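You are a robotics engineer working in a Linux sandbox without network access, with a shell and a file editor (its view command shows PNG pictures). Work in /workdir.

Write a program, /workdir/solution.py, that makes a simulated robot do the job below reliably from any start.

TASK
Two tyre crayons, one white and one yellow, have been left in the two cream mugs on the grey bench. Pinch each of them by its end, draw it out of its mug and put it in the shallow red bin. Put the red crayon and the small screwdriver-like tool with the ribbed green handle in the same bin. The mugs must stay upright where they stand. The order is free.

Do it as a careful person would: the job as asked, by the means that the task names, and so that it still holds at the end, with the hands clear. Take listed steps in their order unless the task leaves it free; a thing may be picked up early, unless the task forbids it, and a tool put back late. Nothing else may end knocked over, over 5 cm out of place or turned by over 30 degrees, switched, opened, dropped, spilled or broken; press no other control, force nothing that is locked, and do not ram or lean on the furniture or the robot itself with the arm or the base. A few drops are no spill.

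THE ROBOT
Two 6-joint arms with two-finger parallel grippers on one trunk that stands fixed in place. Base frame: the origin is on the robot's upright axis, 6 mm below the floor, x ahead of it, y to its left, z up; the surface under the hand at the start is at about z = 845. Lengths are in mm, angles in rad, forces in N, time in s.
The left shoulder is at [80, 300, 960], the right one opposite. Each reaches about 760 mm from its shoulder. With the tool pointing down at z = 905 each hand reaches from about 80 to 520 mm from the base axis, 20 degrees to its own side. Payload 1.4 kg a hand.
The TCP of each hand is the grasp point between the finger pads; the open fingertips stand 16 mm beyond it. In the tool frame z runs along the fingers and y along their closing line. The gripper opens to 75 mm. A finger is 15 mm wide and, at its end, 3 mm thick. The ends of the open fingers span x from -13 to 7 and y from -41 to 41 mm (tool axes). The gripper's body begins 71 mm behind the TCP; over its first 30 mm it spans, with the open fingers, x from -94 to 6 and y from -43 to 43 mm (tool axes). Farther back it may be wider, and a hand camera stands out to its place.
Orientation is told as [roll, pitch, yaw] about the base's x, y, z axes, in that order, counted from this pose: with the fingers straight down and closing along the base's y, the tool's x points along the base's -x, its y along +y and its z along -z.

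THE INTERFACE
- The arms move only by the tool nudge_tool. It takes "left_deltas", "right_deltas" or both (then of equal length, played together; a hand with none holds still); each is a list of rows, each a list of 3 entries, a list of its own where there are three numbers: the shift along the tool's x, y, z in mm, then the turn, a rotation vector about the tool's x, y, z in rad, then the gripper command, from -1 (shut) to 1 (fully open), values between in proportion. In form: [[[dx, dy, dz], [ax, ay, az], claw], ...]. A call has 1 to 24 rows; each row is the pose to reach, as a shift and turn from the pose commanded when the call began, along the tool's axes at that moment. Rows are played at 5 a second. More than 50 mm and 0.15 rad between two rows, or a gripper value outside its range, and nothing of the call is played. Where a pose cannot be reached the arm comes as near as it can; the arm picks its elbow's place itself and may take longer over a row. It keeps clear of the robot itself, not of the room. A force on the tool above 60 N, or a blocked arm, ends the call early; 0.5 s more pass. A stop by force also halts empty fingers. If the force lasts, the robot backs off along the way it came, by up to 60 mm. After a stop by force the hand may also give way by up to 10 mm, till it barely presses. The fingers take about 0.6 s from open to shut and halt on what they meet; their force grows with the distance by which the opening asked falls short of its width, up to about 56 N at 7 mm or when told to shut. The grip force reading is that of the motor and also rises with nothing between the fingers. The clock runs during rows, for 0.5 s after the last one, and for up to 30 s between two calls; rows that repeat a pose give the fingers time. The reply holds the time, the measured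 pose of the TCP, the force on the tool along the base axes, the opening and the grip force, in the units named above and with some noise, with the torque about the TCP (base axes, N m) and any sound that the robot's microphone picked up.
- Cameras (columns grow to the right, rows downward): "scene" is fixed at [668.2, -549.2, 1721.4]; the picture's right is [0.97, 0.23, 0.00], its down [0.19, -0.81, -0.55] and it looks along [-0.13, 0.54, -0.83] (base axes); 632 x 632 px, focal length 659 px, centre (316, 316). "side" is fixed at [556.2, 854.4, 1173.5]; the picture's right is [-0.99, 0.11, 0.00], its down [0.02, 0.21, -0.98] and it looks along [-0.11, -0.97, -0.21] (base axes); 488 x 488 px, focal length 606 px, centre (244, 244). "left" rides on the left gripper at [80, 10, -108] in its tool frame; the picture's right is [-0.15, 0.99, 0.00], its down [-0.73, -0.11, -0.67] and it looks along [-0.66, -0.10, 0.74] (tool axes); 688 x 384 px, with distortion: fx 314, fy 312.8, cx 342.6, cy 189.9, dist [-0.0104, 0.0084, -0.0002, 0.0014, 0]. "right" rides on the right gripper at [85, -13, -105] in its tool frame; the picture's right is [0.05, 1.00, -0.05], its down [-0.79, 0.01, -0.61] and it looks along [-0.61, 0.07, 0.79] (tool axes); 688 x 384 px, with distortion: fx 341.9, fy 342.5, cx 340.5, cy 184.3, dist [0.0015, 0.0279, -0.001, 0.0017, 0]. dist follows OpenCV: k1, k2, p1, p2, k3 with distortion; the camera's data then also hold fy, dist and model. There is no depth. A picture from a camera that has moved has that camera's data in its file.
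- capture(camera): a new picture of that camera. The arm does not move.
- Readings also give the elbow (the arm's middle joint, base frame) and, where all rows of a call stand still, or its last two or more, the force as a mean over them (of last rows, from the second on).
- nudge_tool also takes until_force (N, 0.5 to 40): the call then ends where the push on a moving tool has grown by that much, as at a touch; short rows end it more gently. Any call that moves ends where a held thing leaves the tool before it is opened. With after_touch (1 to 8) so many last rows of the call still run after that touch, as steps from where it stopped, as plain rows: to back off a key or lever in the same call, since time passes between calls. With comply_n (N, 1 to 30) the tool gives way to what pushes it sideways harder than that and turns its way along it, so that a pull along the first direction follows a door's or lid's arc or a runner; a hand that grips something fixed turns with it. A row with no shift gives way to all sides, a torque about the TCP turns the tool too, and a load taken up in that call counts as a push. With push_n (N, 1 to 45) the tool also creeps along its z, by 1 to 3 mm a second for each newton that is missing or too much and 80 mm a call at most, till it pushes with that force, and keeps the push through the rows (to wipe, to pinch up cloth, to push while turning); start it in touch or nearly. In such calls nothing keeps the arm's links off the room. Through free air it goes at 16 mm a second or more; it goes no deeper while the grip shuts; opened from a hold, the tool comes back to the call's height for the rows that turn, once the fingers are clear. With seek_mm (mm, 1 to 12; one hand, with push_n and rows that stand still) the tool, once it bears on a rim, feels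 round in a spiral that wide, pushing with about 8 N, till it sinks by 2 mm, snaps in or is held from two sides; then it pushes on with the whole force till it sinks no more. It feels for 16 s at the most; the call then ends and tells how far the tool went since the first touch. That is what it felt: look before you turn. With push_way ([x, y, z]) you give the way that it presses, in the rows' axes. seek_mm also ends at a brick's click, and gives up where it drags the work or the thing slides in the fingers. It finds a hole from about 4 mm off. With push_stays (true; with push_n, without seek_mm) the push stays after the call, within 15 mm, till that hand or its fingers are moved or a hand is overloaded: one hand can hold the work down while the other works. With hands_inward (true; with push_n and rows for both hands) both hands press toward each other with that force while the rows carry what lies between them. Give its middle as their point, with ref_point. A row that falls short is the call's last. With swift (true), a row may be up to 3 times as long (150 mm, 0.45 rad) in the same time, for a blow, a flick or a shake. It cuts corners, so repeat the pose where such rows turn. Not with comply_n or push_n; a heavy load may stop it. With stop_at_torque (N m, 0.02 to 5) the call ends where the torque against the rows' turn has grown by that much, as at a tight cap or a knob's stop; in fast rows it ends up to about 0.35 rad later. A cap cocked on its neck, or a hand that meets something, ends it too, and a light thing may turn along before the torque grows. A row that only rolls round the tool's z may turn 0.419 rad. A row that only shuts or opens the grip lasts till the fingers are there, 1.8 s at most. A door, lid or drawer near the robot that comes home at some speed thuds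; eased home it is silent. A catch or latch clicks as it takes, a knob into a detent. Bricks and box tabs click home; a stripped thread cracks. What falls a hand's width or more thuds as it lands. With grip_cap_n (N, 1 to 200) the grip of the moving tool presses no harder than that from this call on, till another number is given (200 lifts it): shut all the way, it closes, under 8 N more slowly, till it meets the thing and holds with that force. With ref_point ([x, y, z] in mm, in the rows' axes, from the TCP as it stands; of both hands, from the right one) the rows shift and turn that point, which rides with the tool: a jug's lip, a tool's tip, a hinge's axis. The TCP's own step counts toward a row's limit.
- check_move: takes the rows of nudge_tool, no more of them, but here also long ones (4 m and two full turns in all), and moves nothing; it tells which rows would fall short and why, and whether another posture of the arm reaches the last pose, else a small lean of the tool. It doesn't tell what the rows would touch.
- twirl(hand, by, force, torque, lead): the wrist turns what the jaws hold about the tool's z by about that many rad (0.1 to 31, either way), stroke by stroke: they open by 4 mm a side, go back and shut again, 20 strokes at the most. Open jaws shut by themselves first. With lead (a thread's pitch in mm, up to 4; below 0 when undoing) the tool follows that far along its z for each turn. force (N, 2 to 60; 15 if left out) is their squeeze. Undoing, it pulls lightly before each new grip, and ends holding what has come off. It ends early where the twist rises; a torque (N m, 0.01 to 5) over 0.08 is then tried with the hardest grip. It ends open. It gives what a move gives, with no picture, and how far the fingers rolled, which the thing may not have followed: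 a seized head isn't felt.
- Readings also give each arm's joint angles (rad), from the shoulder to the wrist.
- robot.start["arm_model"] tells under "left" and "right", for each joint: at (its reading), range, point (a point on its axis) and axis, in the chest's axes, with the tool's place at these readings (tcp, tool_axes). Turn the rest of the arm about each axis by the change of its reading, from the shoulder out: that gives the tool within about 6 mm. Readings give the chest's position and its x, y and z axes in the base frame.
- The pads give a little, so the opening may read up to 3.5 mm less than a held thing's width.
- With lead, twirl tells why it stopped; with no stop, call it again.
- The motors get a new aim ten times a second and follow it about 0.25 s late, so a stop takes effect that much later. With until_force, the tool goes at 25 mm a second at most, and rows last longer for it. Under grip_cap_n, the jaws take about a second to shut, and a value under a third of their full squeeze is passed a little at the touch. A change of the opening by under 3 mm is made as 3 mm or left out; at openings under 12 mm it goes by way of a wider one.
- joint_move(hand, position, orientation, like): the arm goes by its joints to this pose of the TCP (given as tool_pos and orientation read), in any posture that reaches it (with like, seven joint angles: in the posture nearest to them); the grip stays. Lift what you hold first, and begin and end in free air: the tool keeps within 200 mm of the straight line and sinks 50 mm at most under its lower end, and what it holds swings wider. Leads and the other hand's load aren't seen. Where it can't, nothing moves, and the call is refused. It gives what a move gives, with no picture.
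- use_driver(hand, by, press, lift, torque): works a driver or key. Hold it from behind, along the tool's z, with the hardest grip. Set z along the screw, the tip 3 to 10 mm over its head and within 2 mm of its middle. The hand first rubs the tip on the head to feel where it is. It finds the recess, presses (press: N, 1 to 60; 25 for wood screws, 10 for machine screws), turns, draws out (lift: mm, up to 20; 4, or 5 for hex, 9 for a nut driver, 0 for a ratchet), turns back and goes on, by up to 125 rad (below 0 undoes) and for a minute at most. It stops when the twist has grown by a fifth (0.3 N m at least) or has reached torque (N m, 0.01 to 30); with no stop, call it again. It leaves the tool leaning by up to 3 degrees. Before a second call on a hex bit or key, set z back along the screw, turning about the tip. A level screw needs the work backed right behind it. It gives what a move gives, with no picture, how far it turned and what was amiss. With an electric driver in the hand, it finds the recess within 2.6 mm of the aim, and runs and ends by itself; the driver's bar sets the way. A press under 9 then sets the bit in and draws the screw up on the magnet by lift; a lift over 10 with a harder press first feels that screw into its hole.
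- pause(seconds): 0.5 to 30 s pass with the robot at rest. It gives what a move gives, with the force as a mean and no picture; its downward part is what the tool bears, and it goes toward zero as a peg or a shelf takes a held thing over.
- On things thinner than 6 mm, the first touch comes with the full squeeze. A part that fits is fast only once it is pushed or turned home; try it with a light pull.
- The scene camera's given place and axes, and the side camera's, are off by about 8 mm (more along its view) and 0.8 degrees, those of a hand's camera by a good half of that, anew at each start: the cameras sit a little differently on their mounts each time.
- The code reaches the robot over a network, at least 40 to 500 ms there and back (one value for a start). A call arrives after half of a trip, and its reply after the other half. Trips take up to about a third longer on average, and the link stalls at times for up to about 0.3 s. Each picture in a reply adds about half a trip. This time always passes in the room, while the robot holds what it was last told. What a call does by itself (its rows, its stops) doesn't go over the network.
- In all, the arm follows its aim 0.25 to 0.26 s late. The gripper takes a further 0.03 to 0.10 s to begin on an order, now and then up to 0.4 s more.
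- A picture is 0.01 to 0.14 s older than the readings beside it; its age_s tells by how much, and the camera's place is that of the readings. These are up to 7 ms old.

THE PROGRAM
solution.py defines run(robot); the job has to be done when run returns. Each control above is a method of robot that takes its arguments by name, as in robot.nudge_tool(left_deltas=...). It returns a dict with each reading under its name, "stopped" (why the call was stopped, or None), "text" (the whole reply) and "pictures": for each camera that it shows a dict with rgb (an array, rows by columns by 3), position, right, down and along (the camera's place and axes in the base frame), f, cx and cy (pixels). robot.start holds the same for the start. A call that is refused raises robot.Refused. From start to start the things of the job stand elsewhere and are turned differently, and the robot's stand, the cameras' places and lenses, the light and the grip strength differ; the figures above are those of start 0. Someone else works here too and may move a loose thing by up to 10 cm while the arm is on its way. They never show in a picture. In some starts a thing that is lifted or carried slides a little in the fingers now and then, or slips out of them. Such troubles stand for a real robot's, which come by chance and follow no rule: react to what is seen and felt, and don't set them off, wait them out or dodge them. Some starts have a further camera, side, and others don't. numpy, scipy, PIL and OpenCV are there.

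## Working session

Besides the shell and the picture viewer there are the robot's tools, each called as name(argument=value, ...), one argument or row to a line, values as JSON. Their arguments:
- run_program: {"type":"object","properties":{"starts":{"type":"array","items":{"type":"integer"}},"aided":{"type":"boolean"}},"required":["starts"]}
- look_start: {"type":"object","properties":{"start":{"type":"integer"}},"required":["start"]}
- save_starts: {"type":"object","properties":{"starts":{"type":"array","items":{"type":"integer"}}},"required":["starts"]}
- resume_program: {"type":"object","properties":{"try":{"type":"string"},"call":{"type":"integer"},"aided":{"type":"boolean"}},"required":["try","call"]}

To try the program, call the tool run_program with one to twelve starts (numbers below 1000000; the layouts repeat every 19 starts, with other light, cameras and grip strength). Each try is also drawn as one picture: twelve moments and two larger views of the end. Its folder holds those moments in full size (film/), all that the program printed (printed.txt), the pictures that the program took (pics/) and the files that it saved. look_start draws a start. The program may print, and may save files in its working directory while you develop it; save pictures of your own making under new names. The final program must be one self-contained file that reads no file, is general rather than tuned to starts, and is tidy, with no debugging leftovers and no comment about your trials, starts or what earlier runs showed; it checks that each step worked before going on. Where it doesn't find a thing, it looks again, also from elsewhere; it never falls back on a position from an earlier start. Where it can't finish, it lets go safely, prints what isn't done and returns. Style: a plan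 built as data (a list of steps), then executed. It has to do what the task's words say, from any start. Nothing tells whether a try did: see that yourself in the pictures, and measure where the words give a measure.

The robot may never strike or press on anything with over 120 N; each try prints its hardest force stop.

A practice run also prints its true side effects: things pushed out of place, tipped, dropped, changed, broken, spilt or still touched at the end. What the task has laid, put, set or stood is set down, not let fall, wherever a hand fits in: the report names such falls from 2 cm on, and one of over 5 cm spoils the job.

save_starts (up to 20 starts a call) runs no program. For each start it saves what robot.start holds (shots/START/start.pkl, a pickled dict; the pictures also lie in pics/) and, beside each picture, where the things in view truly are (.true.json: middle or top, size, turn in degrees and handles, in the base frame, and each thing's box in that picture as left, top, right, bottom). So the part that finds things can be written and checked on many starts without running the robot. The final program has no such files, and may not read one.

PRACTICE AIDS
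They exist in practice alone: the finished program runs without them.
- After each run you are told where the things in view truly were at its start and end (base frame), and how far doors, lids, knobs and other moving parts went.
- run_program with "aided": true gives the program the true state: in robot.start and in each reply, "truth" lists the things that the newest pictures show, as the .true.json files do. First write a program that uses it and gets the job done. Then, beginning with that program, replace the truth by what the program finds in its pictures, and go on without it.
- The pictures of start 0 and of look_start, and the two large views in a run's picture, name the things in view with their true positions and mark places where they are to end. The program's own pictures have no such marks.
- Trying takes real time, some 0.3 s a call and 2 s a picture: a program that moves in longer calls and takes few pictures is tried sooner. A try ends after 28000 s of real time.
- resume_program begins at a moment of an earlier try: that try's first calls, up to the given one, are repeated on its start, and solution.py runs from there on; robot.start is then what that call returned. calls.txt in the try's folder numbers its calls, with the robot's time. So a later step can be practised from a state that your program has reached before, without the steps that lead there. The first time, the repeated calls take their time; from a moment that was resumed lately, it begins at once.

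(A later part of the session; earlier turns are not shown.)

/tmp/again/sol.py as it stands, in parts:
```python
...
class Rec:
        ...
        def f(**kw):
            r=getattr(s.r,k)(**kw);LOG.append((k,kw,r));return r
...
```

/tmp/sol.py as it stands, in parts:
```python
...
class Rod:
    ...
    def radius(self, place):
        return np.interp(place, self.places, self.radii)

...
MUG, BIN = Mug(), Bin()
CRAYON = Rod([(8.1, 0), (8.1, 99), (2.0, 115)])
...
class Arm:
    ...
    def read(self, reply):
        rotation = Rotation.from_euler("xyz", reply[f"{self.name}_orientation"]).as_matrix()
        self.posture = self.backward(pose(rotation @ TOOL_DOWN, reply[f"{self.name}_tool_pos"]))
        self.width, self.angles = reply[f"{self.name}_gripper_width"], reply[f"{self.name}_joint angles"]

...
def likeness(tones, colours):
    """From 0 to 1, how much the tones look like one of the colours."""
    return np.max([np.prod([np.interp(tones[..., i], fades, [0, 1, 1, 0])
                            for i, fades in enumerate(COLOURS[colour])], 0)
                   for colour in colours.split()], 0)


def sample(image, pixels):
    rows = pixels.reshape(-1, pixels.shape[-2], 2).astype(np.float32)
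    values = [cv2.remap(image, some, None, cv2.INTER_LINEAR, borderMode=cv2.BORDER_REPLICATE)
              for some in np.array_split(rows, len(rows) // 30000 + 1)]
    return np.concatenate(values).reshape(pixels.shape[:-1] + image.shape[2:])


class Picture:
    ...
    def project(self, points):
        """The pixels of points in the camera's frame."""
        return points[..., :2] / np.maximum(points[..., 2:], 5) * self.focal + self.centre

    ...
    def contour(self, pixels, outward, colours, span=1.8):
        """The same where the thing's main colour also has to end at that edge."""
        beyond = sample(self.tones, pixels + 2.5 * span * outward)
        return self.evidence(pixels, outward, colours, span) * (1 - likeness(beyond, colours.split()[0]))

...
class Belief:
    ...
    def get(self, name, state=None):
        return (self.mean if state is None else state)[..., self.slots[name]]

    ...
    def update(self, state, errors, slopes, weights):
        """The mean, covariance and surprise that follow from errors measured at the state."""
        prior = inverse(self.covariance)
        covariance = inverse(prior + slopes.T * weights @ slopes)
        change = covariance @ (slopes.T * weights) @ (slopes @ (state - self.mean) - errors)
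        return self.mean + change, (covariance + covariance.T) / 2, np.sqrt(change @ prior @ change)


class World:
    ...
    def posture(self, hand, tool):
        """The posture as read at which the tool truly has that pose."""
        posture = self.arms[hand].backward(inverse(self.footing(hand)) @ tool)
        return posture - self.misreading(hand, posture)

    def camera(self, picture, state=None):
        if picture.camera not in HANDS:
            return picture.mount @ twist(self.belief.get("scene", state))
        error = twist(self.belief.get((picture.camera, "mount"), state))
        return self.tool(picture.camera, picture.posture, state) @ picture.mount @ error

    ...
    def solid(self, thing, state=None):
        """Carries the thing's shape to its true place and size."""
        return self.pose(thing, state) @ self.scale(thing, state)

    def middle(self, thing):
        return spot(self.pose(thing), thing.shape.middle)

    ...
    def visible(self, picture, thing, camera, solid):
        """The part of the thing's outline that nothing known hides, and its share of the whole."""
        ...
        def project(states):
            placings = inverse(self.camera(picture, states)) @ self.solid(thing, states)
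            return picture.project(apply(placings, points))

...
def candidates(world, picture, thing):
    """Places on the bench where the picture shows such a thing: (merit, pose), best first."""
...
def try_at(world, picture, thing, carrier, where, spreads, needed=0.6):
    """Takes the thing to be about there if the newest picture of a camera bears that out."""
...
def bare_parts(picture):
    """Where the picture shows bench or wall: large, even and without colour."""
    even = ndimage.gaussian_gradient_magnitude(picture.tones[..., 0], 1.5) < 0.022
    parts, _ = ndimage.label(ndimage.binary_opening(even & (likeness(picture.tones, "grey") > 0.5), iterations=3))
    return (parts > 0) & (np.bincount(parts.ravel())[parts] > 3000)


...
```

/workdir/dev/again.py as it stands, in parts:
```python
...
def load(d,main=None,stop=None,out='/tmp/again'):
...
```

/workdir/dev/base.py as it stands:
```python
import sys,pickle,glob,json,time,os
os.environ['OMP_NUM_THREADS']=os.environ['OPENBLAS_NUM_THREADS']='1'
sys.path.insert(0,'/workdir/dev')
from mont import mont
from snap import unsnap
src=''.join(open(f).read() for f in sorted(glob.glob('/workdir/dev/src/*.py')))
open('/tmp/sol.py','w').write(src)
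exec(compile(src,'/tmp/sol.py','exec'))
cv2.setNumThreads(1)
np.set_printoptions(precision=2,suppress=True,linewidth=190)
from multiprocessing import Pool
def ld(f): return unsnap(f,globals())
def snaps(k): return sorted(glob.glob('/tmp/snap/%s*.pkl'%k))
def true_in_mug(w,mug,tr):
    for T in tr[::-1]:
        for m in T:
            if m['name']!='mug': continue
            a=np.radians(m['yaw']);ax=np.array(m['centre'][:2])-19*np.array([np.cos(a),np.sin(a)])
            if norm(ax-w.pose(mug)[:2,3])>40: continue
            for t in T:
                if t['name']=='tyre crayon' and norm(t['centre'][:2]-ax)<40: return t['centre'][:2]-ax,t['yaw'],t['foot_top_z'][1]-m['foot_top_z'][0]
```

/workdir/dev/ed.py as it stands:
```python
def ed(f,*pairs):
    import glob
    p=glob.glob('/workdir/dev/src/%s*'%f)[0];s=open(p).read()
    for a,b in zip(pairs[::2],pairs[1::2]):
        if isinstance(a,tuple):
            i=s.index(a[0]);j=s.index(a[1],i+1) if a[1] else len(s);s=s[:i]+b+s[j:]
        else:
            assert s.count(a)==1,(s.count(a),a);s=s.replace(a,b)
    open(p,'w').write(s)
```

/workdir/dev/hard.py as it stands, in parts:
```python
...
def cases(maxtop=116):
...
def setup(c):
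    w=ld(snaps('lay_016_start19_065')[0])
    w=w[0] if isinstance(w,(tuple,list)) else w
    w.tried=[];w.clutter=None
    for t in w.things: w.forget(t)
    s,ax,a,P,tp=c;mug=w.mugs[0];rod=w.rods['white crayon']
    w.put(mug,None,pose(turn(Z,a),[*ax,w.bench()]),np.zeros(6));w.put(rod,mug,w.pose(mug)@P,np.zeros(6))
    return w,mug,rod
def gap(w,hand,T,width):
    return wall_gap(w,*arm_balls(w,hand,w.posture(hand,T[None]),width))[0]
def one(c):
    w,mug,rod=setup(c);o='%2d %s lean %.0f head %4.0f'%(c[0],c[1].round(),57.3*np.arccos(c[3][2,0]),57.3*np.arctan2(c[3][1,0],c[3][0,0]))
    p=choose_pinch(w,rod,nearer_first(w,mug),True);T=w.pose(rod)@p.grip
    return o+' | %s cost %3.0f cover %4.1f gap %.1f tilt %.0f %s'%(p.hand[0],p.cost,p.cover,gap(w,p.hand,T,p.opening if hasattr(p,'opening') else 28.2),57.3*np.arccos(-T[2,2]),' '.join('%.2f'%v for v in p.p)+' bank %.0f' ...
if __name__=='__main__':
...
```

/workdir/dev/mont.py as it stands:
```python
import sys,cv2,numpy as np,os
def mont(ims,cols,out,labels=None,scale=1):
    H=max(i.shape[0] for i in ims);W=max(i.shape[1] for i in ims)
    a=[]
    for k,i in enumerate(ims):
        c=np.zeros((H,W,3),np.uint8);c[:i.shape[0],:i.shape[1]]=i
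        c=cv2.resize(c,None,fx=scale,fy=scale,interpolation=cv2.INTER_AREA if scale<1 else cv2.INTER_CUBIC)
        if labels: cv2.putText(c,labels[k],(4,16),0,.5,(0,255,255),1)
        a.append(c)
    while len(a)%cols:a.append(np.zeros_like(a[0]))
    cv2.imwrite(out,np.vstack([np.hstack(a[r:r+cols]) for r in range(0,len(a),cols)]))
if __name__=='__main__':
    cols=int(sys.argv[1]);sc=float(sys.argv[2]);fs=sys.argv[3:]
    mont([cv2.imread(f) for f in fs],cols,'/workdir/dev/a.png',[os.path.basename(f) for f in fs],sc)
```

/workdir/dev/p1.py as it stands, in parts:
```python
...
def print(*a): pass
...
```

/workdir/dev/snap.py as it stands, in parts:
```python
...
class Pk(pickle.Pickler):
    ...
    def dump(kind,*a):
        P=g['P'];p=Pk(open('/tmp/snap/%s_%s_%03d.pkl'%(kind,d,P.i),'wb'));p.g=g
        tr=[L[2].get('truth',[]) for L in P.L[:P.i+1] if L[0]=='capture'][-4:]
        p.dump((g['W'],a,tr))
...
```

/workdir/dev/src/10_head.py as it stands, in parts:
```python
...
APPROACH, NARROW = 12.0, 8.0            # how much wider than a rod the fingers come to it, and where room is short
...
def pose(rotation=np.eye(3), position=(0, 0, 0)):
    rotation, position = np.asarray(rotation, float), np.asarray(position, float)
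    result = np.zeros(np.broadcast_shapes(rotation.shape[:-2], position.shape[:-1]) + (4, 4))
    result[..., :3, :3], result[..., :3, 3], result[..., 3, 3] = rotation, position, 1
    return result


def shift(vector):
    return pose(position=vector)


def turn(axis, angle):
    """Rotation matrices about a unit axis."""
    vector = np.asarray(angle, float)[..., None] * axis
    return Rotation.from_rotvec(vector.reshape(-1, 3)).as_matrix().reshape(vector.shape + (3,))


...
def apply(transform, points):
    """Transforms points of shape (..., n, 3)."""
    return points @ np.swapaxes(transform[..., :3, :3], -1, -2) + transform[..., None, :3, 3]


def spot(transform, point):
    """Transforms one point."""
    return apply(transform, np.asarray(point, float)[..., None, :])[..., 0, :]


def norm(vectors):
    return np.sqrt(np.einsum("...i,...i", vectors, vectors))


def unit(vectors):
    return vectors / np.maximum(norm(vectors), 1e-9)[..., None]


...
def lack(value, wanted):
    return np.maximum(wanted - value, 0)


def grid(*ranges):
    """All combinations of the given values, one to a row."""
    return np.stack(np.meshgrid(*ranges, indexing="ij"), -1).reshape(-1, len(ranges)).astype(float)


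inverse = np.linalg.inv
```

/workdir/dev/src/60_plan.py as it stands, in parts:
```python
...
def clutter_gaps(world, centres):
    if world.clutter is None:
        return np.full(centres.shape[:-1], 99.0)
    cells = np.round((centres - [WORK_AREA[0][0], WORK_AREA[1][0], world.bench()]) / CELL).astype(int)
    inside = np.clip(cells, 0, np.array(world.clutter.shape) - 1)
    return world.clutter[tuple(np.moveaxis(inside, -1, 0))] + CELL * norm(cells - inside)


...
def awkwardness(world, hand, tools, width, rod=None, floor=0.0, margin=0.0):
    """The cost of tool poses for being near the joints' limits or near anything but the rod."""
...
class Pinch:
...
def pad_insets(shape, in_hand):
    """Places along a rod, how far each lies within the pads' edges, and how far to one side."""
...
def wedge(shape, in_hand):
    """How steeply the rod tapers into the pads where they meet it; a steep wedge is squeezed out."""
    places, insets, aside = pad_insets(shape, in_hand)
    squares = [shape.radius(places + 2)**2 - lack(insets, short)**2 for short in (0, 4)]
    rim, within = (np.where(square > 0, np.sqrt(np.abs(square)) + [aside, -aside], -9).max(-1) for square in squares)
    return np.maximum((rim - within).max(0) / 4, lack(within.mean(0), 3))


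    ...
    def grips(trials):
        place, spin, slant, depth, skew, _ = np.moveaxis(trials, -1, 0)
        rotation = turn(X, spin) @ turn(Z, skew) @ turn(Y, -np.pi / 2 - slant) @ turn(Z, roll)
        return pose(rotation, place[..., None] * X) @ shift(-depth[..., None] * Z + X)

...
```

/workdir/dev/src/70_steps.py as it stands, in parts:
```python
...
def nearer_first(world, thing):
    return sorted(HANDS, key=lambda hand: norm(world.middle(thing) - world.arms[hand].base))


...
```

```bash
cd /workdir/dev && python3 - <<'E'
from ed import ed
ed('10','APPROACH, NARROW = 12.0, 8.0            # how much wider than a rod the fingers come to it, and where room is short\n',
'APPROACH = 12.0                         # how much wider than a rod the fingers come to it, given the room\n')
ed('60',('def wedge','def pinched_place'),'''def bite(shape, in_hand):
    """How far the rod stands out toward a pad, and how steeply it tapers into the pads from there.

    A steep wedge is squeezed out of the fingers.
    """
    places, insets, aside = pad_insets(shape, in_hand)
    squares = [shape.radius(places + 2)**2 - lack(insets, short)**2 for short in (0, 4)]
    rim, within = (np.where(square > 0, np.sqrt(np.abs(square)) + [aside, -aside], -9).max(-1) for square in squares)
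    return rim.max(0), np.maximum((rim - within).max(0) / 4, lack(within.mean(0), 3))


''',
('def stood_up','def choose_pinch'),'''def stood_up(world, rod, lean):
    """The crayon's pose when it stands with that lean, as near the middle of its mug as the lip allows."""
    where = world.pose(rod)
    rotation = turn(unit(np.cross(where[:3, 0], Z)), np.arccos(min(where[2, 0], 1)) - lean)
    back = lack(MUG.lip - MUG.wall - CRAYON.rest / np.cos(lean), (MUG.height - MUG.floor - 4) * np.tan(lean))
    foot = np.multiply.outer(MUG.floor + CRAYON.rest * lean, Z) - np.multiply.outer(back, unit(where[:3, 0] * (X + Y)))
    return pose(rotation @ where[:3, :3], world.pose(rod.carrier)[:3, 3] + foot)


''',
'''    opening = 2 * shape.rest + (NARROW if to_stand_up else APPROACH)
''','',
'''            costs = (100 * wedge(shape, inverse(grips(trials)))**2 + 0.5 * lack(thick + thin, 20)
                     + 20 * skew**2 + 25 * lean)
''','''            bulge, taper = bite(shape, inverse(grips(trials)))
            costs = (100 * taper**2 + 20 * lack(opening / 2 - bulge, 3.5) + 0.5 * lack(thick + thin, 20)
                     + 2 * lack(thick + thin, 8) + 20 * skew**2 + 25 * lean)
''',
('    if to_stand_up:\n        ranges','    options = []'),'''    wide, square = 2 * shape.rest + APPROACH, [(0, 0), (0, 0)]
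    if to_stand_up:
        ranges = [(opening, [places, (-3.5, 3.5), (0, 1.7), (2, 15), (-0.45, 0.45), (0, 0.45)])
                  for opening, places in ((wide - 4, (100, 114)), (wide - 4, (88, 100)), (wide - 10, (104, 116)))]
    elif standing:
        ranges = [(wide, [(88, 114), (-3.5, 3.5), (-0.3, 1.5), (2, 13)] + square)]
    else:
        ranges = [(wide, [(15, shape.body - 12), (-0.9, 0.9), (0.5, 2.65), (6, 15)] + square)]
''','for hand, roll, bounds in','for hand, roll, (opening, bounds) in','wedge(shape, inverse(grips(best)))','bite(shape, inverse(grips(best)))')
E
sed -i "s/' bank %.0f'%(57.3\*np.arcsin(T\[2,1\]))/' bank %.0f op %.0f'%(57.3*np.arcsin(T[2,1]),p.opening)/" hard.py; time python3 hard.py | sed 's/lean//;s/  */ /g'
```

```text
 0 [ 695. -104.] 35 head -96 | r cost 57 cover 0.0 gap 2.5 tilt 69 115.86 -0.61 1.70 9.13 -0.10 0.01 5.11 0.55 bank -14 op 18
 1 [533. 253.] 35 head 68 | l cost 41 cover 0.0 gap 2.6 tilt 47 113.73 3.17 0.22 10.05 -0.00 0.00 4.40 0.42 bank 1 op 24
 3 [664. 162.] 35 head -160 | l cost 70 cover 0.0 gap 2.5 tilt 43 115.84 -1.11 0.92 9.00 -0.14 0.30 5.41 0.61 bank 23 op 18
 3 [ 480. -173.] 35 head 118 | r cost 45 cover 0.0 gap 2.5 tilt 23 116.00 -0.08 0.21 8.00 0.00 0.28 4.29 0.42 bank 2 op 18
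 8 [ 684. -203.] 33 head 110 | r cost 46 cover 0.0 gap 3.4 tilt 62 116.00 -3.20 0.52 6.65 -0.00 0.32 5.51 0.49 bank 2 op 18
 9 [342. -82.] 35 head -54 | r cost 41 cover 0.0 gap 2.5 tilt 23 116.00 -0.08 0.21 8.03 -0.00 0.14 4.28 0.42 bank 2 op 18
12 [664. 199.] 35 head 164 | l cost 63 cover 0.0 gap 2.5 tilt 70 116.00 -0.78 1.64 8.08 -0.14 0.00 5.40 0.59 bank -16 op 18
12 [ 670. -241.] 35 head -80 | r cost 70 cover 0.0 gap 2.5 tilt 40 115.85 -1.01 0.94 8.95 -0.14 0.31 5.40 0.61 bank 21 op 18
13 [463. 225.] 35 head 116 | l cost 9 cover 8.9 gap 4.5 tilt 39 88.98 0.00 1.29 13.44 0.00 0.08 8.10 0.02 bank 0 op 24
17 [574. -87.] 35 head 58 | r cost 10 cover 9.0 gap 4.4 tilt 38 88.01 -0.10 1.28 13.41 -0.01 0.09 8.16 0.03 bank -3 op 24
19 [ 695. -104.] 35 head -94 | r cost 61 cover 0.0 gap 2.5 tilt 70 115.97 -0.64 1.69 9.47 -0.13 0.00 5.37 0.59 bank -13 op 18
22 [664. 162.] 35 head -162 | l cost 71 cover 0.0 gap 2.5 tilt 43 115.77 -1.07 0.97 9.19 -0.14 0.31 5.41 0.61 bank 22 op 18
28 [463. 323.] 35 head -40 | l cost 11 cover 11.1 gap 3.8 tilt 39 89.52 0.00 1.29 12.65 0.00 0.07 8.10 0.00 bank 0 op 24
30 [507. 211.] 35 head 66 | l cost 46 cover 0.0 gap 2.6 tilt 23 115.79 0.07 0.22 8.19 0.00 0.32 4.31 0.42 bank -2 op 18
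35 [522. 243.] 35 head 98 | l cost 17 cover 12.7 gap 2.5 tilt 32 88.00 0.11 1.17 12.43 -0.01 0.17 8.20 0.03 bank 4 op 24
39 [507. -5.] 33 head -78 | r cost 42 cover 0.0 gap 2.7 tilt 31 115.27 -0.68 0.88 8.48 -0.01 0.09 4.48 0.43 bank 19 op 18
40 [483. 69.] 35 head -128 | l cost 46 cover 0.0 gap 2.6 tilt 24 115.99 0.10 0.19 7.99 -0.00 0.33 4.29 0.42 bank -3 op 18
41 [664. 162.] 35 head -176 | l cost 70 cover 0.0 gap 2.5 tilt 37 114.82 -0.86 0.97 10.32 -0.13 0.37 5.20 0.59 bank 19 op 18
41 [ 480. -173.] 35 head 116 | r cost 44 cover 0.0 gap 3.0 tilt 22 116.00 -0.03 0.23 8.01 -0.00 0.30 4.31 0.42 bank 1 op 18
48 [474. 413.] 35 head 176 | l cost 16 cover 5.5 gap 2.5 tilt 21 91.24 -0.00 0.98 14.87 0.01 0.05 8.13 0.04 bank -0 op 24
52 [ 687. -218.] 35 head -110 | r cost 33 cover 6.3 gap 2.4 tilt 57 92.39 -0.34 1.56 14.32 -0.04 0.29 8.43 0.11 bank -9 op 24
56 [455. 173.] 35 head 10 | l cost 44 cover 0.0 gap 2.5 tilt 23 115.97 -0.08 0.21 8.05 -0.00 0.22 4.28 0.42 bank 2 op 18
real	2m5.007s
user	3m55.549s
sys	0m1.481s
```

```bash
cd /workdir/dev && cat > h3.py <<'E'
__name__='x'
exec(open('/workdir/dev/hard.py').read())
for c in cases():
    P=c[3];h=np.arctan2(P[1,0],P[0,0]);f=turn(Z,-h)@P[:3,3];t=turn(Z,-h)@spot(P,115*X)
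    T=json.load(open(glob.glob('/workdir/shots/%d/pics/*scene*.true.json'%c[0])[0]))['things']
    k=[x for x in T if x['name']=='tyre crayon' and norm(x['centre'][:2]-c[1])<40][0];m=[x for x in T if x['name']=='mug' and norm(x['centre'][:2]-c[1])<40][0]
    print(c[0],'foot',f.round(1),'tip',t.round(1),'true mid',(turn(Z,-h)@(np.array(k['centre'])-[*c[1],m['foot_top_z'][0]])).round(1),c[4],k['size'],m['size'],k['tilt'])
E
python3 h3.py
```

```text
0 foot [-28.   -0.   11.5] tip [ 37.7  -0.  105.9] true mid [ 4.7 -1.4 59. ] 113.0 [115.0, 15.0, 17.0] [116.0, 78.0, 95.0] 61
1 foot [-28.   -0.   11.5] tip [ 37.7  -0.  105.9] true mid [ 4.2  1.9 59. ] 113.0 [115.0, 15.0, 17.0] [116.0, 78.0, 95.0] 63
3 foot [-28.   -0.   11.5] tip [ 37.7   0.  105.9] true mid [ 5.1  0.2 59. ] 113.0 [115.0, 15.0, 17.0] [116.0, 78.0, 95.0] 61
3 foot [-28.5  -3.2  11.5] tip [ 37.5  -3.2 105.7] true mid [ 5.  -3.4 59. ] 113.0 [115.0, 15.0, 17.0] [116.0, 78.0, 95.0] 61
8 foot [-24.5  -3.4  11.2] tip [ 37.5  -3.4 108.1] true mid [ 5.5 -3.6 59. ] 112.0 [115.0, 15.0, 17.0] [116.0, 78.0, 95.0] 61
9 foot [-28.5  -3.2  11.5] tip [ 37.5  -3.2 105.7] true mid [ 5.  -4.2 59. ] 111.0 [115.0, 15.0, 17.0] [116.0, 78.0, 95.0] 90
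12 foot [-28.    0.   11.5] tip [ 37.7  -0.  105.9] true mid [ 4.2 -1.2 59. ] 113.0 [115.0, 15.0, 17.0] [116.0, 78.0, 95.0] 61
12 foot [-28.    0.   11.5] tip [ 37.7   0.  105.9] true mid [ 5.7  0.1 59. ] 113.0 [115.0, 15.0, 17.0] [116.0, 78.0, 95.0] 60
13 foot [-28.    0.   11.5] tip [ 37.7  -0.  105.9] true mid [ 4.1 -1.3 59. ] 114.0 [115.0, 15.0, 17.0] [116.0, 78.0, 95.0] 61
17 foot [-28.5  -3.2  11.5] tip [ 37.5  -3.2 105.7] true mid [ 5.2 -2.5 59. ] 113.0 [115.0, 15.0, 17.0] [116.0, 78.0, 95.0] 61
19 foot [-28.5  -3.2  11.5] tip [ 37.5  -3.2 105.7] true mid [ 4.7 -2.5 59. ] 113.0 [115.0, 15.0, 17.0] [116.0, 78.0, 95.0] 61
22 foot [-28.5   3.2  11.5] tip [ 37.5   3.2 105.7] true mid [ 5.4  1.3 59. ] 113.0 [115.0, 15.0, 17.0] [116.0, 78.0, 95.0] 61
28 foot [-28.   -0.   11.5] tip [ 37.7   0.  105.9] true mid [ 4.1 -1.4 59. ] 113.0 [115.0, 15.0, 17.0] [116.0, 78.0, 95.0] 61
30 foot [-28.5   3.2  11.5] tip [ 37.5   3.2 105.7] true mid [ 5.5  2.5 59. ] 113.0 [115.0, 15.0, 17.0] [116.0, 78.0, 95.0] 61
35 foot [-28.5   3.2  11.5] tip [ 37.5   3.2 105.7] true mid [ 4.4  3.  59. ] 113.0 [115.0, 15.0, 17.0] [116.0, 78.0, 95.0] 62
39 foot [-24.5  -3.4  11.2] tip [ 37.5  -3.4 108.1] true mid [ 5.5 -3.8 59. ] 113.0 [115.0, 15.0, 17.0] [116.0, 78.0, 95.0] 61
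40 foot [-28.    0.   11.5] tip [ 37.7  -0.  105.9] true mid [ 5.3  1.2 59. ] 113.0 [115.0, 15.0, 17.0] [116.0, 78.0, 95.0] 61
41 foot [-28.   -0.   11.5] tip [ 37.7   0.  105.9] true mid [ 4.7  0.6 59. ] 113.0 [115.0, 15.0, 17.0] [116.0, 78.0, 95.0] 61
41 foot [-28.    0.   11.5] tip [ 37.7  -0.  105.9] true mid [ 5. -1. 59.] 113.0 [115.0, 15.0, 17.0] [116.0, 78.0, 95.0] 61
48 foot [-28.    0.   11.5] tip [ 37.7   0.  105.9] true mid [ 4.3  1.  59. ] 113.0 [115.0, 15.0, 17.0] [116.0, 78.0, 95.0] 61
52 foot [-28.5  -3.2  11.5] tip [ 37.5  -3.2 105.7] true mid [ 5.4 -3.2 59. ] 111.0 [115.0, 15.0, 17.0] [116.0, 78.0, 95.0] 90
56 foot [-28.5  -3.2  11.5] tip [ 37.5  -3.2 105.7] true mid [ 3.5 -2.3 59. ] 113.0 [115.0, 15.0, 17.0] [116.0, 78.0, 95.0] 61
```

```bash
cd /workdir/dev && cat > h3.py <<'E'
__name__='x'
exec(open('/workdir/dev/hard.py').read())
for c in cases():
    w,mug,rod=setup(c);hand=nearer_first(w,mug)[0]
    g=pose(turn(Y,-np.pi/2-1.29),89*X)@shift(-13.4*Z+X);T=w.pose(rod)@g
    print(c[0],hand[0],w.posture(hand,T).round(2),'gap %.1f'%gap(w,hand,T,24),'awk %.0f'%awkwardness(w,hand,T[None],24,rod)[0])
a=w.robot.start['arm_model']['left'] if hasattr(w.robot,'start') else pickle.load(open('/workdir/shots/1/start.pkl','rb'))['arm_model']['left']
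print(a['range'])
E
python3 h3.py
```

```text
0 r [ 0.23  1.26  0.24  1.65 -0.65 -1.55] gap 30.0 awk 1711
1 l [-0.    1.2   0.23  2.15  0.5   2.39] gap -10.7 awk 1705
3 l [-0.29  1.28  0.23  2.1  -0.51 -2.39] gap 30.0 awk 2362
3 r [ 0.27  1.21  0.24  2.32 -0.24 -2.75] gap -8.0 awk 1853
8 r [ 0.12  1.31  0.24  2.23 -0.32 -2.66] gap 30.0 awk 2868
9 r [ 0.61  0.78  0.99  1.98 -0.28 -2.7 ] gap 2.9 awk 1078
12 l [-0.25  1.24  0.23  1.77 -0.69 -1.75] gap 21.8 awk 1435
12 r [ 0.04  1.27  0.24  2.06 -0.51 -2.26] gap 30.0 awk 2227
13 l [-0.19  0.17  1.91  0.36 -0.05 -0.02] gap 4.5 awk 2
17 r [ 0.35  0.87  0.83  0.83 -0.31 -0.4 ] gap 3.0 awk 7
19 r [ 0.23  1.26  0.24  1.67 -0.65 -1.59] gap 30.0 awk 1759
22 l [-0.3   1.28  0.23  2.09 -0.52 -2.37] gap 30.0 awk 2309
28 l [-0.02  0.2   1.86  0.48 -0.39 -0.48] gap 4.5 awk 2
30 l [-0.12  1.21  0.23  2.23  0.41  2.56] gap -12.2 awk 1814
35 l [0.   0.88 0.76 1.53 0.66 1.67] gap 3.0 awk 120
39 r [ 0.49  1.23  0.24  2.01 -0.62 -2.06] gap -0.5 awk 1619
40 l [-0.44  1.24  0.23  2.29  0.26  2.8 ] gap -6.6 awk 2037
41 l [-0.3   1.27  0.23  1.96 -0.62 -2.11] gap 30.0 awk 1997
41 r [ 0.26  1.21  0.24  2.32 -0.25 -2.73] gap -7.5 awk 1826
48 l [ 0.13  0.62  1.21  1.29 -0.7  -1.54] gap 4.4 awk 4
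52 r [ 0.06  1.23  0.24  1.43 -0.61 -1.14] gap -5.1 awk 1410
56 l [-0.36  1.2   0.23  2.33 -0.27 -2.79] gap -6.3 awk 1638
[[-2.58309, 3.01942], [-1.53589, 2.05949], [0.0, 0.0], [0.03491, 3.05433], [-1.53589, 1.53589], [0.03491, 3.10669], [-2.05949, 2.05949]]
```

```bash
cd /workdir/dev && sed -i 's/w.put(rod,mug,w.pose(mug)@P,/w.put(rod,mug,shift(w.pose(mug)[:3,3])@P,/' hard.py; time python3 hard.py | sed 's/lean//;s/  */ /g'
```

```text
 0 [ 695. -104.] 35 head -96 | r cost 77 cover 0.0 gap 2.1 tilt 70 116.00 0.99 1.53 12.21 0.15 0.00 5.44 0.60 bank 21 op 18
 1 [533. 253.] 35 head 68 | l cost 16 cover 6.8 gap 2.5 tilt 26 91.30 -0.01 1.06 14.09 0.01 0.04 8.17 0.04 bank -1 op 24
 3 [664. 162.] 35 head -160 | l cost 51 cover 0.0 gap 2.5 tilt 69 116.00 3.14 0.60 7.68 -0.00 0.19 5.31 0.52 bank 0 op 18
 3 [ 480. -173.] 35 head 118 | r cost 19 cover 8.2 gap 2.5 tilt 9 88.00 -0.15 0.72 14.96 0.02 0.19 8.28 0.03 bank 6 op 24
 8 [ 684. -203.] 33 head 110 | r cost 41 cover 0.0 gap 2.5 tilt 70 115.31 -1.00 1.50 11.67 -0.00 0.00 4.29 0.41 bank -27 op 18
 9 [342. -82.] 35 head -54 | r cost 18 cover 8.6 gap 2.5 tilt 7 88.00 -0.13 0.71 14.76 -0.03 0.16 8.32 0.03 bank 3 op 24
12 [664. 199.] 35 head 164 | l cost 51 cover 0.0 gap 2.3 tilt 68 116.00 -3.13 0.58 7.56 0.00 0.22 5.30 0.51 bank -0 op 18
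12 [ 670. -241.] 35 head -80 | r cost 58 cover 0.0 gap 2.3 tilt 68 115.71 0.55 1.70 8.83 0.07 0.00 4.82 0.50 bank 14 op 18
13 [463. 225.] 35 head 116 | l cost 40 cover 0.0 gap 2.5 tilt 24 109.73 -0.14 0.20 14.17 -0.00 0.08 4.28 0.42 bank -4 op 24
17 [574. -87.] 35 head 58 | r cost 10 cover 9.5 gap 4.3 tilt 38 88.10 -0.10 1.28 13.27 -0.01 0.09 8.15 0.02 bank -3 op 24
19 [ 695. -104.] 35 head -94 | r cost 79 cover 0.0 gap 2.1 tilt 70 115.99 0.95 1.55 12.85 0.15 0.00 5.50 0.61 bank 20 op 18
22 [664. 162.] 35 head -162 | l cost 58 cover 0.0 gap 2.1 tilt 70 115.97 3.15 0.60 7.15 0.00 0.20 5.60 0.52 bank -0 op 18
28 [463. 323.] 35 head -40 | l cost 12 cover 11.3 gap 2.6 tilt 33 90.86 -0.00 1.19 12.54 -0.00 0.00 8.11 0.00 bank 0 op 24
30 [507. 211.] 35 head 66 | l cost 20 cover 7.6 gap 2.5 tilt 31 89.69 0.03 1.14 13.92 0.00 0.15 8.10 0.02 bank 1 op 24
35 [522. 243.] 35 head 98 | l cost 42 cover 0.0 gap 2.8 tilt 50 115.04 3.16 0.26 8.61 -0.02 0.00 4.64 0.45 bank -0 op 18
39 [507. -5.] 33 head -78 | l cost 23 cover 12.1 gap 2.9 tilt 38 88.00 -0.08 1.24 12.47 -0.02 0.07 8.23 0.03 bank -2 op 24
40 [483. 69.] 35 head -128 | l cost 48 cover 0.0 gap 2.6 tilt 39 112.18 2.97 0.08 11.85 0.08 0.00 4.68 0.50 bank -2 op 24
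41 [664. 162.] 35 head -176 | l cost 51 cover 0.0 gap 2.4 tilt 69 115.91 3.13 0.60 7.67 0.00 0.15 5.39 0.53 bank 0 op 18
41 [ 480. -173.] 35 head 116 | r cost 25 cover 7.9 gap 2.4 tilt 12 88.00 -0.07 0.79 14.86 0.06 0.27 8.60 0.09 bank 5 op 24
48 [474. 413.] 35 head 176 | l cost 43 cover 0.0 gap 3.1 tilt 21 115.97 -0.00 0.24 8.05 -0.00 0.28 4.32 0.43 bank 0 op 18
52 [ 687. -218.] 35 head -110 | r cost 71 cover 0.0 gap 2.5 tilt 42 115.93 1.03 0.97 8.91 0.14 0.32 5.42 0.61 bank -22 op 18
56 [455. 173.] 35 head 10 | l cost 10 cover 9.3 gap 4.3 tilt 38 88.08 -0.10 1.28 13.34 -0.00 0.09 8.14 0.02 bank -3 op 24
real	2m4.044s
user	4m1.091s
sys	0m1.416s
```

```bash
cd /workdir && G="pinch white|in mug white|not found|no hand" python3 dev/tr.py 020 | cut -c1-140 | head -50; cat dev/upto.py dev/again.py dev/replay.py dev/snap.py dev/mont.py | head -120
```

```text
12:42 in mug white crayon merit 42 lean 32 foot r 24 4
12:69 in mug white crayon merit 41 lean 32 foot r 24 4
12:95 in mug white crayon merit 33 lean 16 foot r 4 4
12:136 in mug white crayon merit 36 lean 0 foot r 6 4
12:136 pinch white crayon left cost 4 cover 16 tilt 55 bank 0 [90.76 1.5 0.96 8.21 0 0 ]
22:42 in mug white crayon merit 45 lean 32 foot r 24 4
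22:71 in mug white crayon merit 45 lean 16 foot r 4 4
22:114 in mug white crayon merit 43 lean 0 foot r 3 4
22:114 pinch white crayon left cost 3 cover 16 tilt 59 bank 0 [90.04 1.41 1.03 7.07 0 0 ]
38:42 in mug white crayon merit 64 lean 23 foot r 10 4
38:79 in mug white crayon merit 51 lean 0 foot r 8 4
38:79 pinch white crayon left cost 5 cover 15 tilt 54 bank -0 [91 -0 0.95 8.05 0 0 ]
41:42 in mug white crayon merit 36 lean 32 foot r 24 4
41:71 in mug white crayon merit 30 lean 33 foot r 25 4
41:79 in mug white crayon merit 1 lean 0 foot r 28 4
41:85 pinch white crayon right cost 236 cover 4 tilt 53 bank -52 [15.04 0.9 1.86 15 0 0 ]
41:85 grasp: no hand can get at the white crayon
41:93 in mug white crayon merit 31 lean 33 foot r 25 4
41:130 in mug white crayon merit 18 lean 35 foot r 28 4
41:138 in mug white crayon merit 3 lean 13 foot r 8 4
41:149 pinch white crayon left cost 901 cover 7 tilt 63 bank -52 [15 -0.9 2.32 15 0 0 ]
41:149 grasp: no hand can get at the white crayon
41:157 in mug white crayon merit 20 lean 35 foot r 28 4
41:165 in mug white crayon merit 2 lean 0 foot r 28 4
41:173 pinch white crayon right cost 123 cover 8 tilt 35 bank 13 [77.54 0.23 1.01 14.79 0 0 ]
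41:173 grasp: no hand can get at the white crayon
41:181 in mug white crayon merit 18 lean 35 foot r 28 4
41:189 in mug white crayon merit 3 lean 0 foot r 26 4
41:193 pinch white crayon right cost 218 cover 5 tilt 42 bank 39 [69.23 -0.68 1.24 14.99 0 0 ]
41:193 grasp: no hand can get at the white crayon
41:201 in mug white crayon merit 18 lean 35 foot r 28 4
41:209 in mug white crayon merit 2 lean 0 foot r 26 4
41:215 pinch white crayon right cost 275 cover 7 tilt 63 bank 52 [19.15 0.9 2.31 15 0 0 ]
41:215 grasp: no hand can get at the white crayon
48:42 in mug white crayon merit 49 lean 32 foot r 24 4
48:73 in mug white crayon merit 47 lean 32 foot r 24 4
48:115 in mug white crayon merit 36 lean 33 foot r 25 4
48:138 in mug white crayon merit 8 lean 25 foot r 12 4
48:146 in mug white crayon merit 47 lean 32 foot r 24 4
48:172 in mug white crayon merit 8 lean 23 foot r 8 4
48:180 in mug white crayon merit 43 lean 33 foot r 25 4
48:207 in mug white crayon merit 8 lean 23 foot r 8 4
48:215 in mug white crayon merit 36 lean 33 foot r 25 4
48:248 in mug white crayon merit 37 lean 33 foot r 25 4
48:283 in mug white crayon merit 34 lean 35 foot r 29 4
48:312 in mug white crayon merit 34 lean 35 foot r 29 4
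48:334 in mug white crayon merit 33 lean 32 foot r 24 4
"""upto(run, idx): the replayed state right after the look at that call"""
import sys;sys.path.insert(0,'/workdir/dev')
from again import *
import numpy as np
np.set_printoptions(precision=3,suppress=True,linewidth=170)
def upto(d,idx,each=None):
    g=load(d);lk=g['look']
    def look(w,c):
        p=lk(w,c);g['pic']=p
        if each: each(g,p)
        if g['P'].i>=idx: raise KeyboardInterrupt
        return p
    g['look']=look
    try: g['run'](g['P'])
    except (KeyboardInterrupt,IndexError): pass
    return {k:v for k,v in g.items() if not k.startswith('__') and k!='print'}
"""python3 again.py RUN [main.py]: replays a logged run through the present code, in /tmp/again"""
import sys,pickle,glob,os,shutil
os.environ['OMP_NUM_THREADS']=os.environ['OPENBLAS_NUM_THREADS']='1'
class Played:
    class Refused(Exception): pass
    def __init__(s,d,g,stop=None): s.L=pickle.load(open('/workdir/runs/'+d+'/log.pkl','rb'));s.start=s.L[0][2];s.i=0;s.g=g;s.last=s.start;s.stop=stop
    def sync(s):
        L=s.g['LOG'];L[:]=[None]*s.i
    def capture(s,camera):
        s.i+=1
        while s.L[s.i][0]!='capture': s.last=s.L[s.i][2];s.i+=1
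        if s.stop and s.i>s.stop: raise KeyboardInterrupt
        for a in s.g['W'].arms.values(): a.read(s.last)
        s.sync();return s.L[s.i][2]
    def __getattr__(s,k):
        def f(**kw):
            j=s.i+1
            if 'grip_cap_n' in kw:
                while j<len(s.L) and s.L[j][0]!='capture' and 'grip_cap_n' not in s.L[j][1]: j+=1
            if j<len(s.L) and s.L[j][0]!='capture' and ('grip_cap_n' in s.L[j][1])==('grip_cap_n' in kw): s.i=j;s.last=s.L[j][2]
            s.sync();return s.last
        return f
def load(d,main=None,stop=None,out='/tmp/again'):
    rec=open('/workdir/dev/rec.py').read().replace("pickle.dump(LOG,open('log.pkl','wb'));","")
    src=''.join(open(f).read() for f in sorted(glob.glob('/workdir/dev/src/*.py'))+([main] if main else []))+rec
    shutil.rmtree(out,ignore_errors=True);os.makedirs(out);os.chdir(out);open('sol.py','w').write(src)
    g={'__name__':'__main__'};exec(compile(src,out+'/sol.py','exec'),g)
    init=g['World'].__init__
    def hook(s,*a): init(s,*a);g['W']=s
    g['World'].__init__=hook
    g['P']=Played(d,g,stop)
    return g
def again(*a,**k):
    g=load(*a,**k)
    try: g['run'](g['P'])
    except KeyboardInterrupt: pass
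    return g
if __name__=='__main__': again(sys.argv[1],os.path.abspath(sys.argv[2]) if sys.argv[2:] else None)
import sys,pickle,glob,json,time,os
os.environ['OMP_NUM_THREADS']=os.environ['OPENBLAS_NUM_THREADS']='1'
sys.path.insert(0,'/workdir/dev')
from mont import mont
src=''.join(open(f).read() for f in sorted(glob.glob('/workdir/dev/src/*.py')))
open('/tmp/sol_%d.py'%os.getpid(),'w').write(src)
exec(compile(src,'/tmp/sol_%d.py'%os.getpid(),'exec'))
cv2.setNumThreads(1)
np.set_printoptions(precision=2,suppress=True,linewidth=190)
SETS=[d for d in sorted(glob.glob('/workdir/runs/00[789]_*'),key=lambda d:d[-2:]) if d[-11:] not in('008_start20','008_start27')]
class Fake:
    def __init__(s,d):
        s.L=pickle.load(open(d+'/log.pkl','rb'));s.start=s.L[0][2];s.shots=[];last=s.start
        for k,kw,r in s.L[1:]:
            if k=='capture': s.shots.append((kw['camera'],r,last))
            else: last=r
        s.arms={h:Arm(s,h) for h in HANDS};s.w=World(s,s.arms)
    def capture(s,camera): return s.cur
    def look(s,i): return s.w.fit(s.take(i))
    def take(s,i):
        c,s.cur,last=s.shots[i]
        for a in s.arms.values(): a.read(last)
        return s.w.capture(c)
    def truth(s):
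        seen={}
        for r in [s.start]+[x[1] for x in s.shots[:3]]:
            for t in r['truth']:
                if not any(k[0]==t['name'] and norm(np.array(k[1])-t['centre'])<8 for k in seen): seen[(t['name'],tuple(t['centre']))]=t
        return true_poses(seen.values())
def true_poses(tr):
    o={};mugs=[];cr=[]
    for t in tr:
        R=turn(Z,np.radians(t.get('yaw',0)));c=np.array(t['centre'],float)
        if t['name']=='mug': c=c-R[:,0]*19;c[2]=t['foot_top_z'][0];mugs.append(pose(R,c))
        if t['name']=='parts bin': c[2]=t['foot_top_z'][0];o['red bin']=pose(R,c);o['binsize']=t['size']
        if t['name']=='valve core driver': o['green tool']=pose(R,c-60*R[:,0])
        if t['name']=='tyre crayon':
            if t['foot_top_z'][1]-t['foot_top_z'][0]<30: o['red crayon']=pose(R,c-57.5*R[:,0])
            else: cr.append(t)
    mugs.sort(key=lambda T:-T[1,3]);cr.sort(key=lambda t:-t['centre'][1])
    if len(mugs)==2: o['left mug'],o['right mug']=mugs
    o['crayons']=cr;o['all']=list(tr)
    return o
def draw(w,p,k=1,things=None):
    im=cv2.resize(np.clip(p.rgb[...,::-1],0,255).astype(np.uint8),None,fx=k,fy=k,interpolation=cv2.INTER_CUBIC)
    ts=things or w.known()
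    for t in ts:
        for u in w.visible(p,t,p.pose,w.solid(t))[1]: cv2.circle(im,tuple(np.round((u+.5)*k-.5).astype(int)),1,(0,255,0) if p in t.views or t.name=='f' else (255,0,255),-1)
    return im
"""snap.py RUN...: replays runs with the present code; pickles the world before each find_in_mug / find_in_bin / choose_laying"""
import sys,types;sys.path.insert(0,'/workdir/dev')
from again import *
import again as A,numpy as np
from multiprocessing import Pool
class Pk(pickle.Pickler):
    def persistent_id(s,o):
        if isinstance(o,type) and o.__name__ in s.g and s.g[o.__name__] is o and o.__module__=='__main__': return o.__name__
        for n in('MUG','BIN','CRAYON','DRIVER'):
            if o is s.g[n]: return n
        if type(o).__name__ in('Rec','Played'): return 'None'
def unsnap(f,g):
    class U(pickle.Unpickler):
        def persistent_load(s,n): return g.get(n)
    return U(open(f,'rb')).load()
def one(d):
    g=load(d,out='/tmp/again_'+d);g['_print']=lambda *a:None
```

```bash
cd /workdir/dev && tail -22 snap.py; cat mont.py; cat > snap2.py <<'E'
"""snap2.py RUN...: pickles the world and the survey pictures"""
from snap import *
def two(d):
    g=load(d,out='/tmp/again_'+d);g['_print']=lambda *a:None;mc=g['map_clutter']
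    def hook(w,pics):
        w.clutter=mc(w,pics)
        with open('/tmp/snap/sur_%s.pkl'%d,'wb') as f:
            p=Pk(f);p.g=g;p.dump((w,pics,g['P'].start.get('truth')))
        raise KeyboardInterrupt
    g['map_clutter']=hook
    try: g['run'](g['P'])
    except KeyboardInterrupt: pass
if __name__=='__main__':
    with Pool(2) as P: P.map(two,sys.argv[1:],1)
E
df -h /tmp | tail -1; du -sh /workdir/runs; time python3 snap2.py $(ls ../runs | grep -E "^01[67]|^020")
```

```text
    class U(pickle.Unpickler):
        def persistent_load(s,n): return g.get(n)
    return U(open(f,'rb')).load()
def one(d):
    g=load(d,out='/tmp/again_'+d);g['_print']=lambda *a:None
    def dump(kind,*a):
        P=g['P'];p=Pk(open('/tmp/snap/%s_%s_%03d.pkl'%(kind,d,P.i),'wb'));p.g=g
        tr=[L[2].get('truth',[]) for L in P.L[:P.i+1] if L[0]=='capture'][-4:]
        p.dump((g['W'],a,tr))
    def wrap(name,kind,cond=lambda:True):
        f=g[name]
        def h(*a):
            if cond(): dump(kind,*a)
            return f(*a)
        g[name]=h
    wrap('find_in_mug','mug',lambda:sys._getframe(2).f_code.co_name=='search_mug');wrap('find_in_bin','bin');wrap('choose_laying','lay')
    try: g['run'](g['P'])
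    except (KeyboardInterrupt,IndexError): pass
    return d,g['P'].i,len(g['P'].L)
if __name__=='__main__':
    os.makedirs('/tmp/snap',exist_ok=True)
    print(Pool(2).map(one,[os.path.basename(d) for a in sys.argv[1:] for d in sorted(glob.glob('/workdir/runs/'+a+'*'))],1))
import sys,cv2,numpy as np,os
def mont(ims,cols,out,labels=None,scale=1):
    H=max(i.shape[0] for i in ims);W=max(i.shape[1] for i in ims)
    a=[]
    for k,i in enumerate(ims):
        c=np.zeros((H,W,3),np.uint8);c[:i.shape[0],:i.shape[1]]=i
        c=cv2.resize(c,None,fx=scale,fy=scale,interpolation=cv2.INTER_AREA if scale<1 else cv2.INTER_CUBIC)
        if labels: cv2.putText(c,labels[k],(4,16),0,.5,(0,255,255),1)
        a.append(c)
    while len(a)%cols:a.append(np.zeros_like(a[0]))
    cv2.imwrite(out,np.vstack([np.hstack(a[r:r+cols]) for r in range(0,len(a),cols)]))
if __name__=='__main__':
    cols=int(sys.argv[1]);sc=float(sys.argv[2]);fs=sys.argv[3:]
    mont([cv2.imread(f) for f in fs],cols,'/workdir/dev/a.png',[os.path.basename(f) for f in fs],sc)
/dev/vda        252G   18G   65G  21% /
4.6G	/workdir/runs
real	0m36.952s
user	1m8.615s
sys	0m3.254s
```

```bash
cd /workdir/dev && cat > f1.py <<'E'
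exec(open('/workdir/dev/base.py').read())
def one(f):
    w,pics,tr=ld(f);out=[]
    for name in ('white crayon','yellow crayon','red crayon','green tool'):
        rod=w.rods[name];true=w.middle(rod) if rod.base is not None else np.zeros(3);was=dict(vars(rod));b=(w.belief.mean.copy(),w.belief.covariance.copy())
        for p in pics:
            p.pose=w.camera(p)
            for m,where in candidates(w,p,rod):
                ok=try_at(w,p,rod,None,where,w.FREE)
                if ok:
                    mid=w.middle(rod);_,px,ow,sh=w.visible(p,rod,w.camera(p),w.solid(rod));con=p.contour(px,ow,rod.colours).mean()
                    im=np.clip(p.rgb[...,::-1],0,255).astype(np.uint8).copy()
                    for u in px[::2]: cv2.circle(im,tuple(np.round(u).astype(int)),0,(0,255,0),-1)
                    out.append((name,norm(mid-true)<30,m,w.last[0],sh,con,clutter_gaps(w,mid[None])[0],p.camera,cv2.getRectSubPix(im,(130,100),tuple(map(float,px.mean(0))))))
                vars(rod).update(was);w.belief.mean,w.belief.covariance=b[0].copy(),b[1].copy()
    return out
R=sum(Pool(2).map(one,snaps('sur')),[])
pickle.dump(R,open('/tmp/f1.pkl','wb'))
for name in ('white crayon','yellow crayon','red crayon','green tool'):
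    for t in (True,False):
        A=np.array([r[2:7] for r in R if r[0]==name and r[1]==t])
        if len(A): print(name,t,len(A),'merit/support/share/contour/clutter\n',np.percentile(A,[0,10,50,90,100],axis=0).T.round(2).tolist())
F=sorted([r for r in R if not r[1]],key=lambda r:-r[2])[:28]
mont([r[-1] for r in F],7,'/workdir/dev/a.png',['%s %.2f %.2f %.2f'%(r[0][0],r[2],r[3],r[4]) for r in F],1.4)
E
time python3 f1.py
```

```text
white crayon False 58 merit/support/share/contour/clutter
 [[0.55, 0.56, 0.61, 0.72, 0.78], [0.6, 0.62, 0.74, 0.9, 0.95], [0.42, 0.81, 1.0, 1.0, 1.0], [0.19, 0.45, 0.59, 0.72, 0.95], [-67.8, -17.36, 9.14, 121.23, 401.08]]
red crayon True 93 merit/support/share/contour/clutter
 [[0.65, 0.84, 0.94, 0.98, 0.99], [0.79, 0.95, 1.0, 1.0, 1.0], [0.58, 0.89, 1.0, 1.0, 1.0], [0.84, 0.91, 0.98, 0.99, 0.99], [89.87, 125.0, 143.66, 201.16, 210.41]]
green tool True 75 merit/support/share/contour/clutter
 [[0.59, 0.64, 0.8, 0.9, 0.94], [0.6, 0.73, 0.89, 0.95, 1.0], [0.48, 0.82, 1.0, 1.0, 1.0], [0.56, 0.71, 0.85, 0.94, 0.97], [59.03, 69.51, 115.83, 314.53, 314.53]]
real	1m3.342s
user	2m1.686s
sys	0m0.614s
```

View /workdir/dev/a.png

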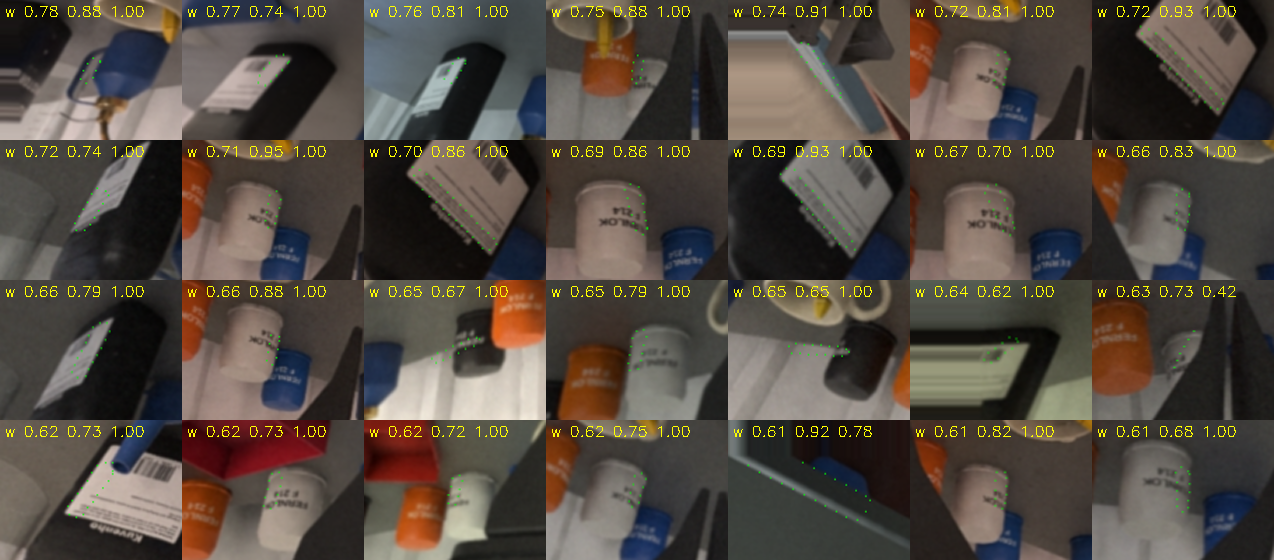

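```bash
cd /workdir/dev && python3 - <<'E'
from ed import ed
ed('45',('def bare_parts','def map_clutter'),'',
'def hollowness','''def bare_parts(picture):
    """Where the picture shows bench or wall: large, even and without colour."""
    even = ndimage.gaussian_gradient_magnitude(picture.tones[..., 0], 1.5) < 0.022
    parts, _ = ndimage.label(ndimage.binary_opening(even & (likeness(picture.tones, "grey") > 0.5), iterations=3))
    return (parts > 0) & (np.bincount(parts.ravel())[parts] > 3000)


def openness(picture, where):
    """The share of bare bench round a crayon that lies there; a white label has next to none."""
    around = apply(where, grid(np.linspace(0, CRAYON.length, 12), [-30, -22, 22, 30], [0]))
    pixels = picture.project(apply(inverse(picture.pose), around))
    return np.mean(sample(picture.unhidden & bare_parts(picture), pixels))


def hollowness''')
E
sed -i 's/clutter_gaps(w,mid\[None\])\[0\]/openness(p,where)/; s/key=lambda r:-r\[2\]/key=lambda r:-r[6]/; s/r\[2\],r\[3\],r\[4\])/r[2],r[3],r[6])/' f1.py; python3 f1.py; python3 -c "
import pickle;R=pickle.load(open('/tmp/f1.pkl','rb'))
print(sorted([(round(r[6],2),round(r[2],2)) for r in R if not r[1]])[-12:].__repr__().replace('np.float64',''))"
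```

```text
white crayon False 58 merit/support/share/contour/clutter
 [[0.55, 0.56, 0.61, 0.72, 0.78], [0.6, 0.62, 0.74, 0.9, 0.95], [0.42, 0.81, 1.0, 1.0, 1.0], [0.19, 0.45, 0.59, 0.72, 0.95], [0.0, 0.0, 0.11, 0.48, 0.6]]
red crayon True 93 merit/support/share/contour/clutter
 [[0.65, 0.84, 0.94, 0.98, 0.99], [0.79, 0.95, 1.0, 1.0, 1.0], [0.58, 0.89, 1.0, 1.0, 1.0], [0.84, 0.91, 0.98, 0.99, 0.99], [0.06, 0.52, 0.83, 1.0, 1.0]]
green tool True 75 merit/support/share/contour/clutter
 [[0.59, 0.64, 0.8, 0.9, 0.94], [0.6, 0.73, 0.89, 0.95, 1.0], [0.48, 0.82, 1.0, 1.0, 1.0], [0.56, 0.71, 0.85, 0.94, 0.97], [0.02, 0.28, 0.69, 1.0, 1.0]]
[((0.42), (0.71)), ((0.44), (0.62)), ((0.46), (0.56)), ((0.46), (0.61)), ((0.48), (0.56)), ((0.48), (0.58)), ((0.48), (0.6)), ((0.5), (0.56)), ((0.5), (0.56)), ((0.5), (0.58)), ((0.5), (0.61)), ((0.6), (0.69))]
```

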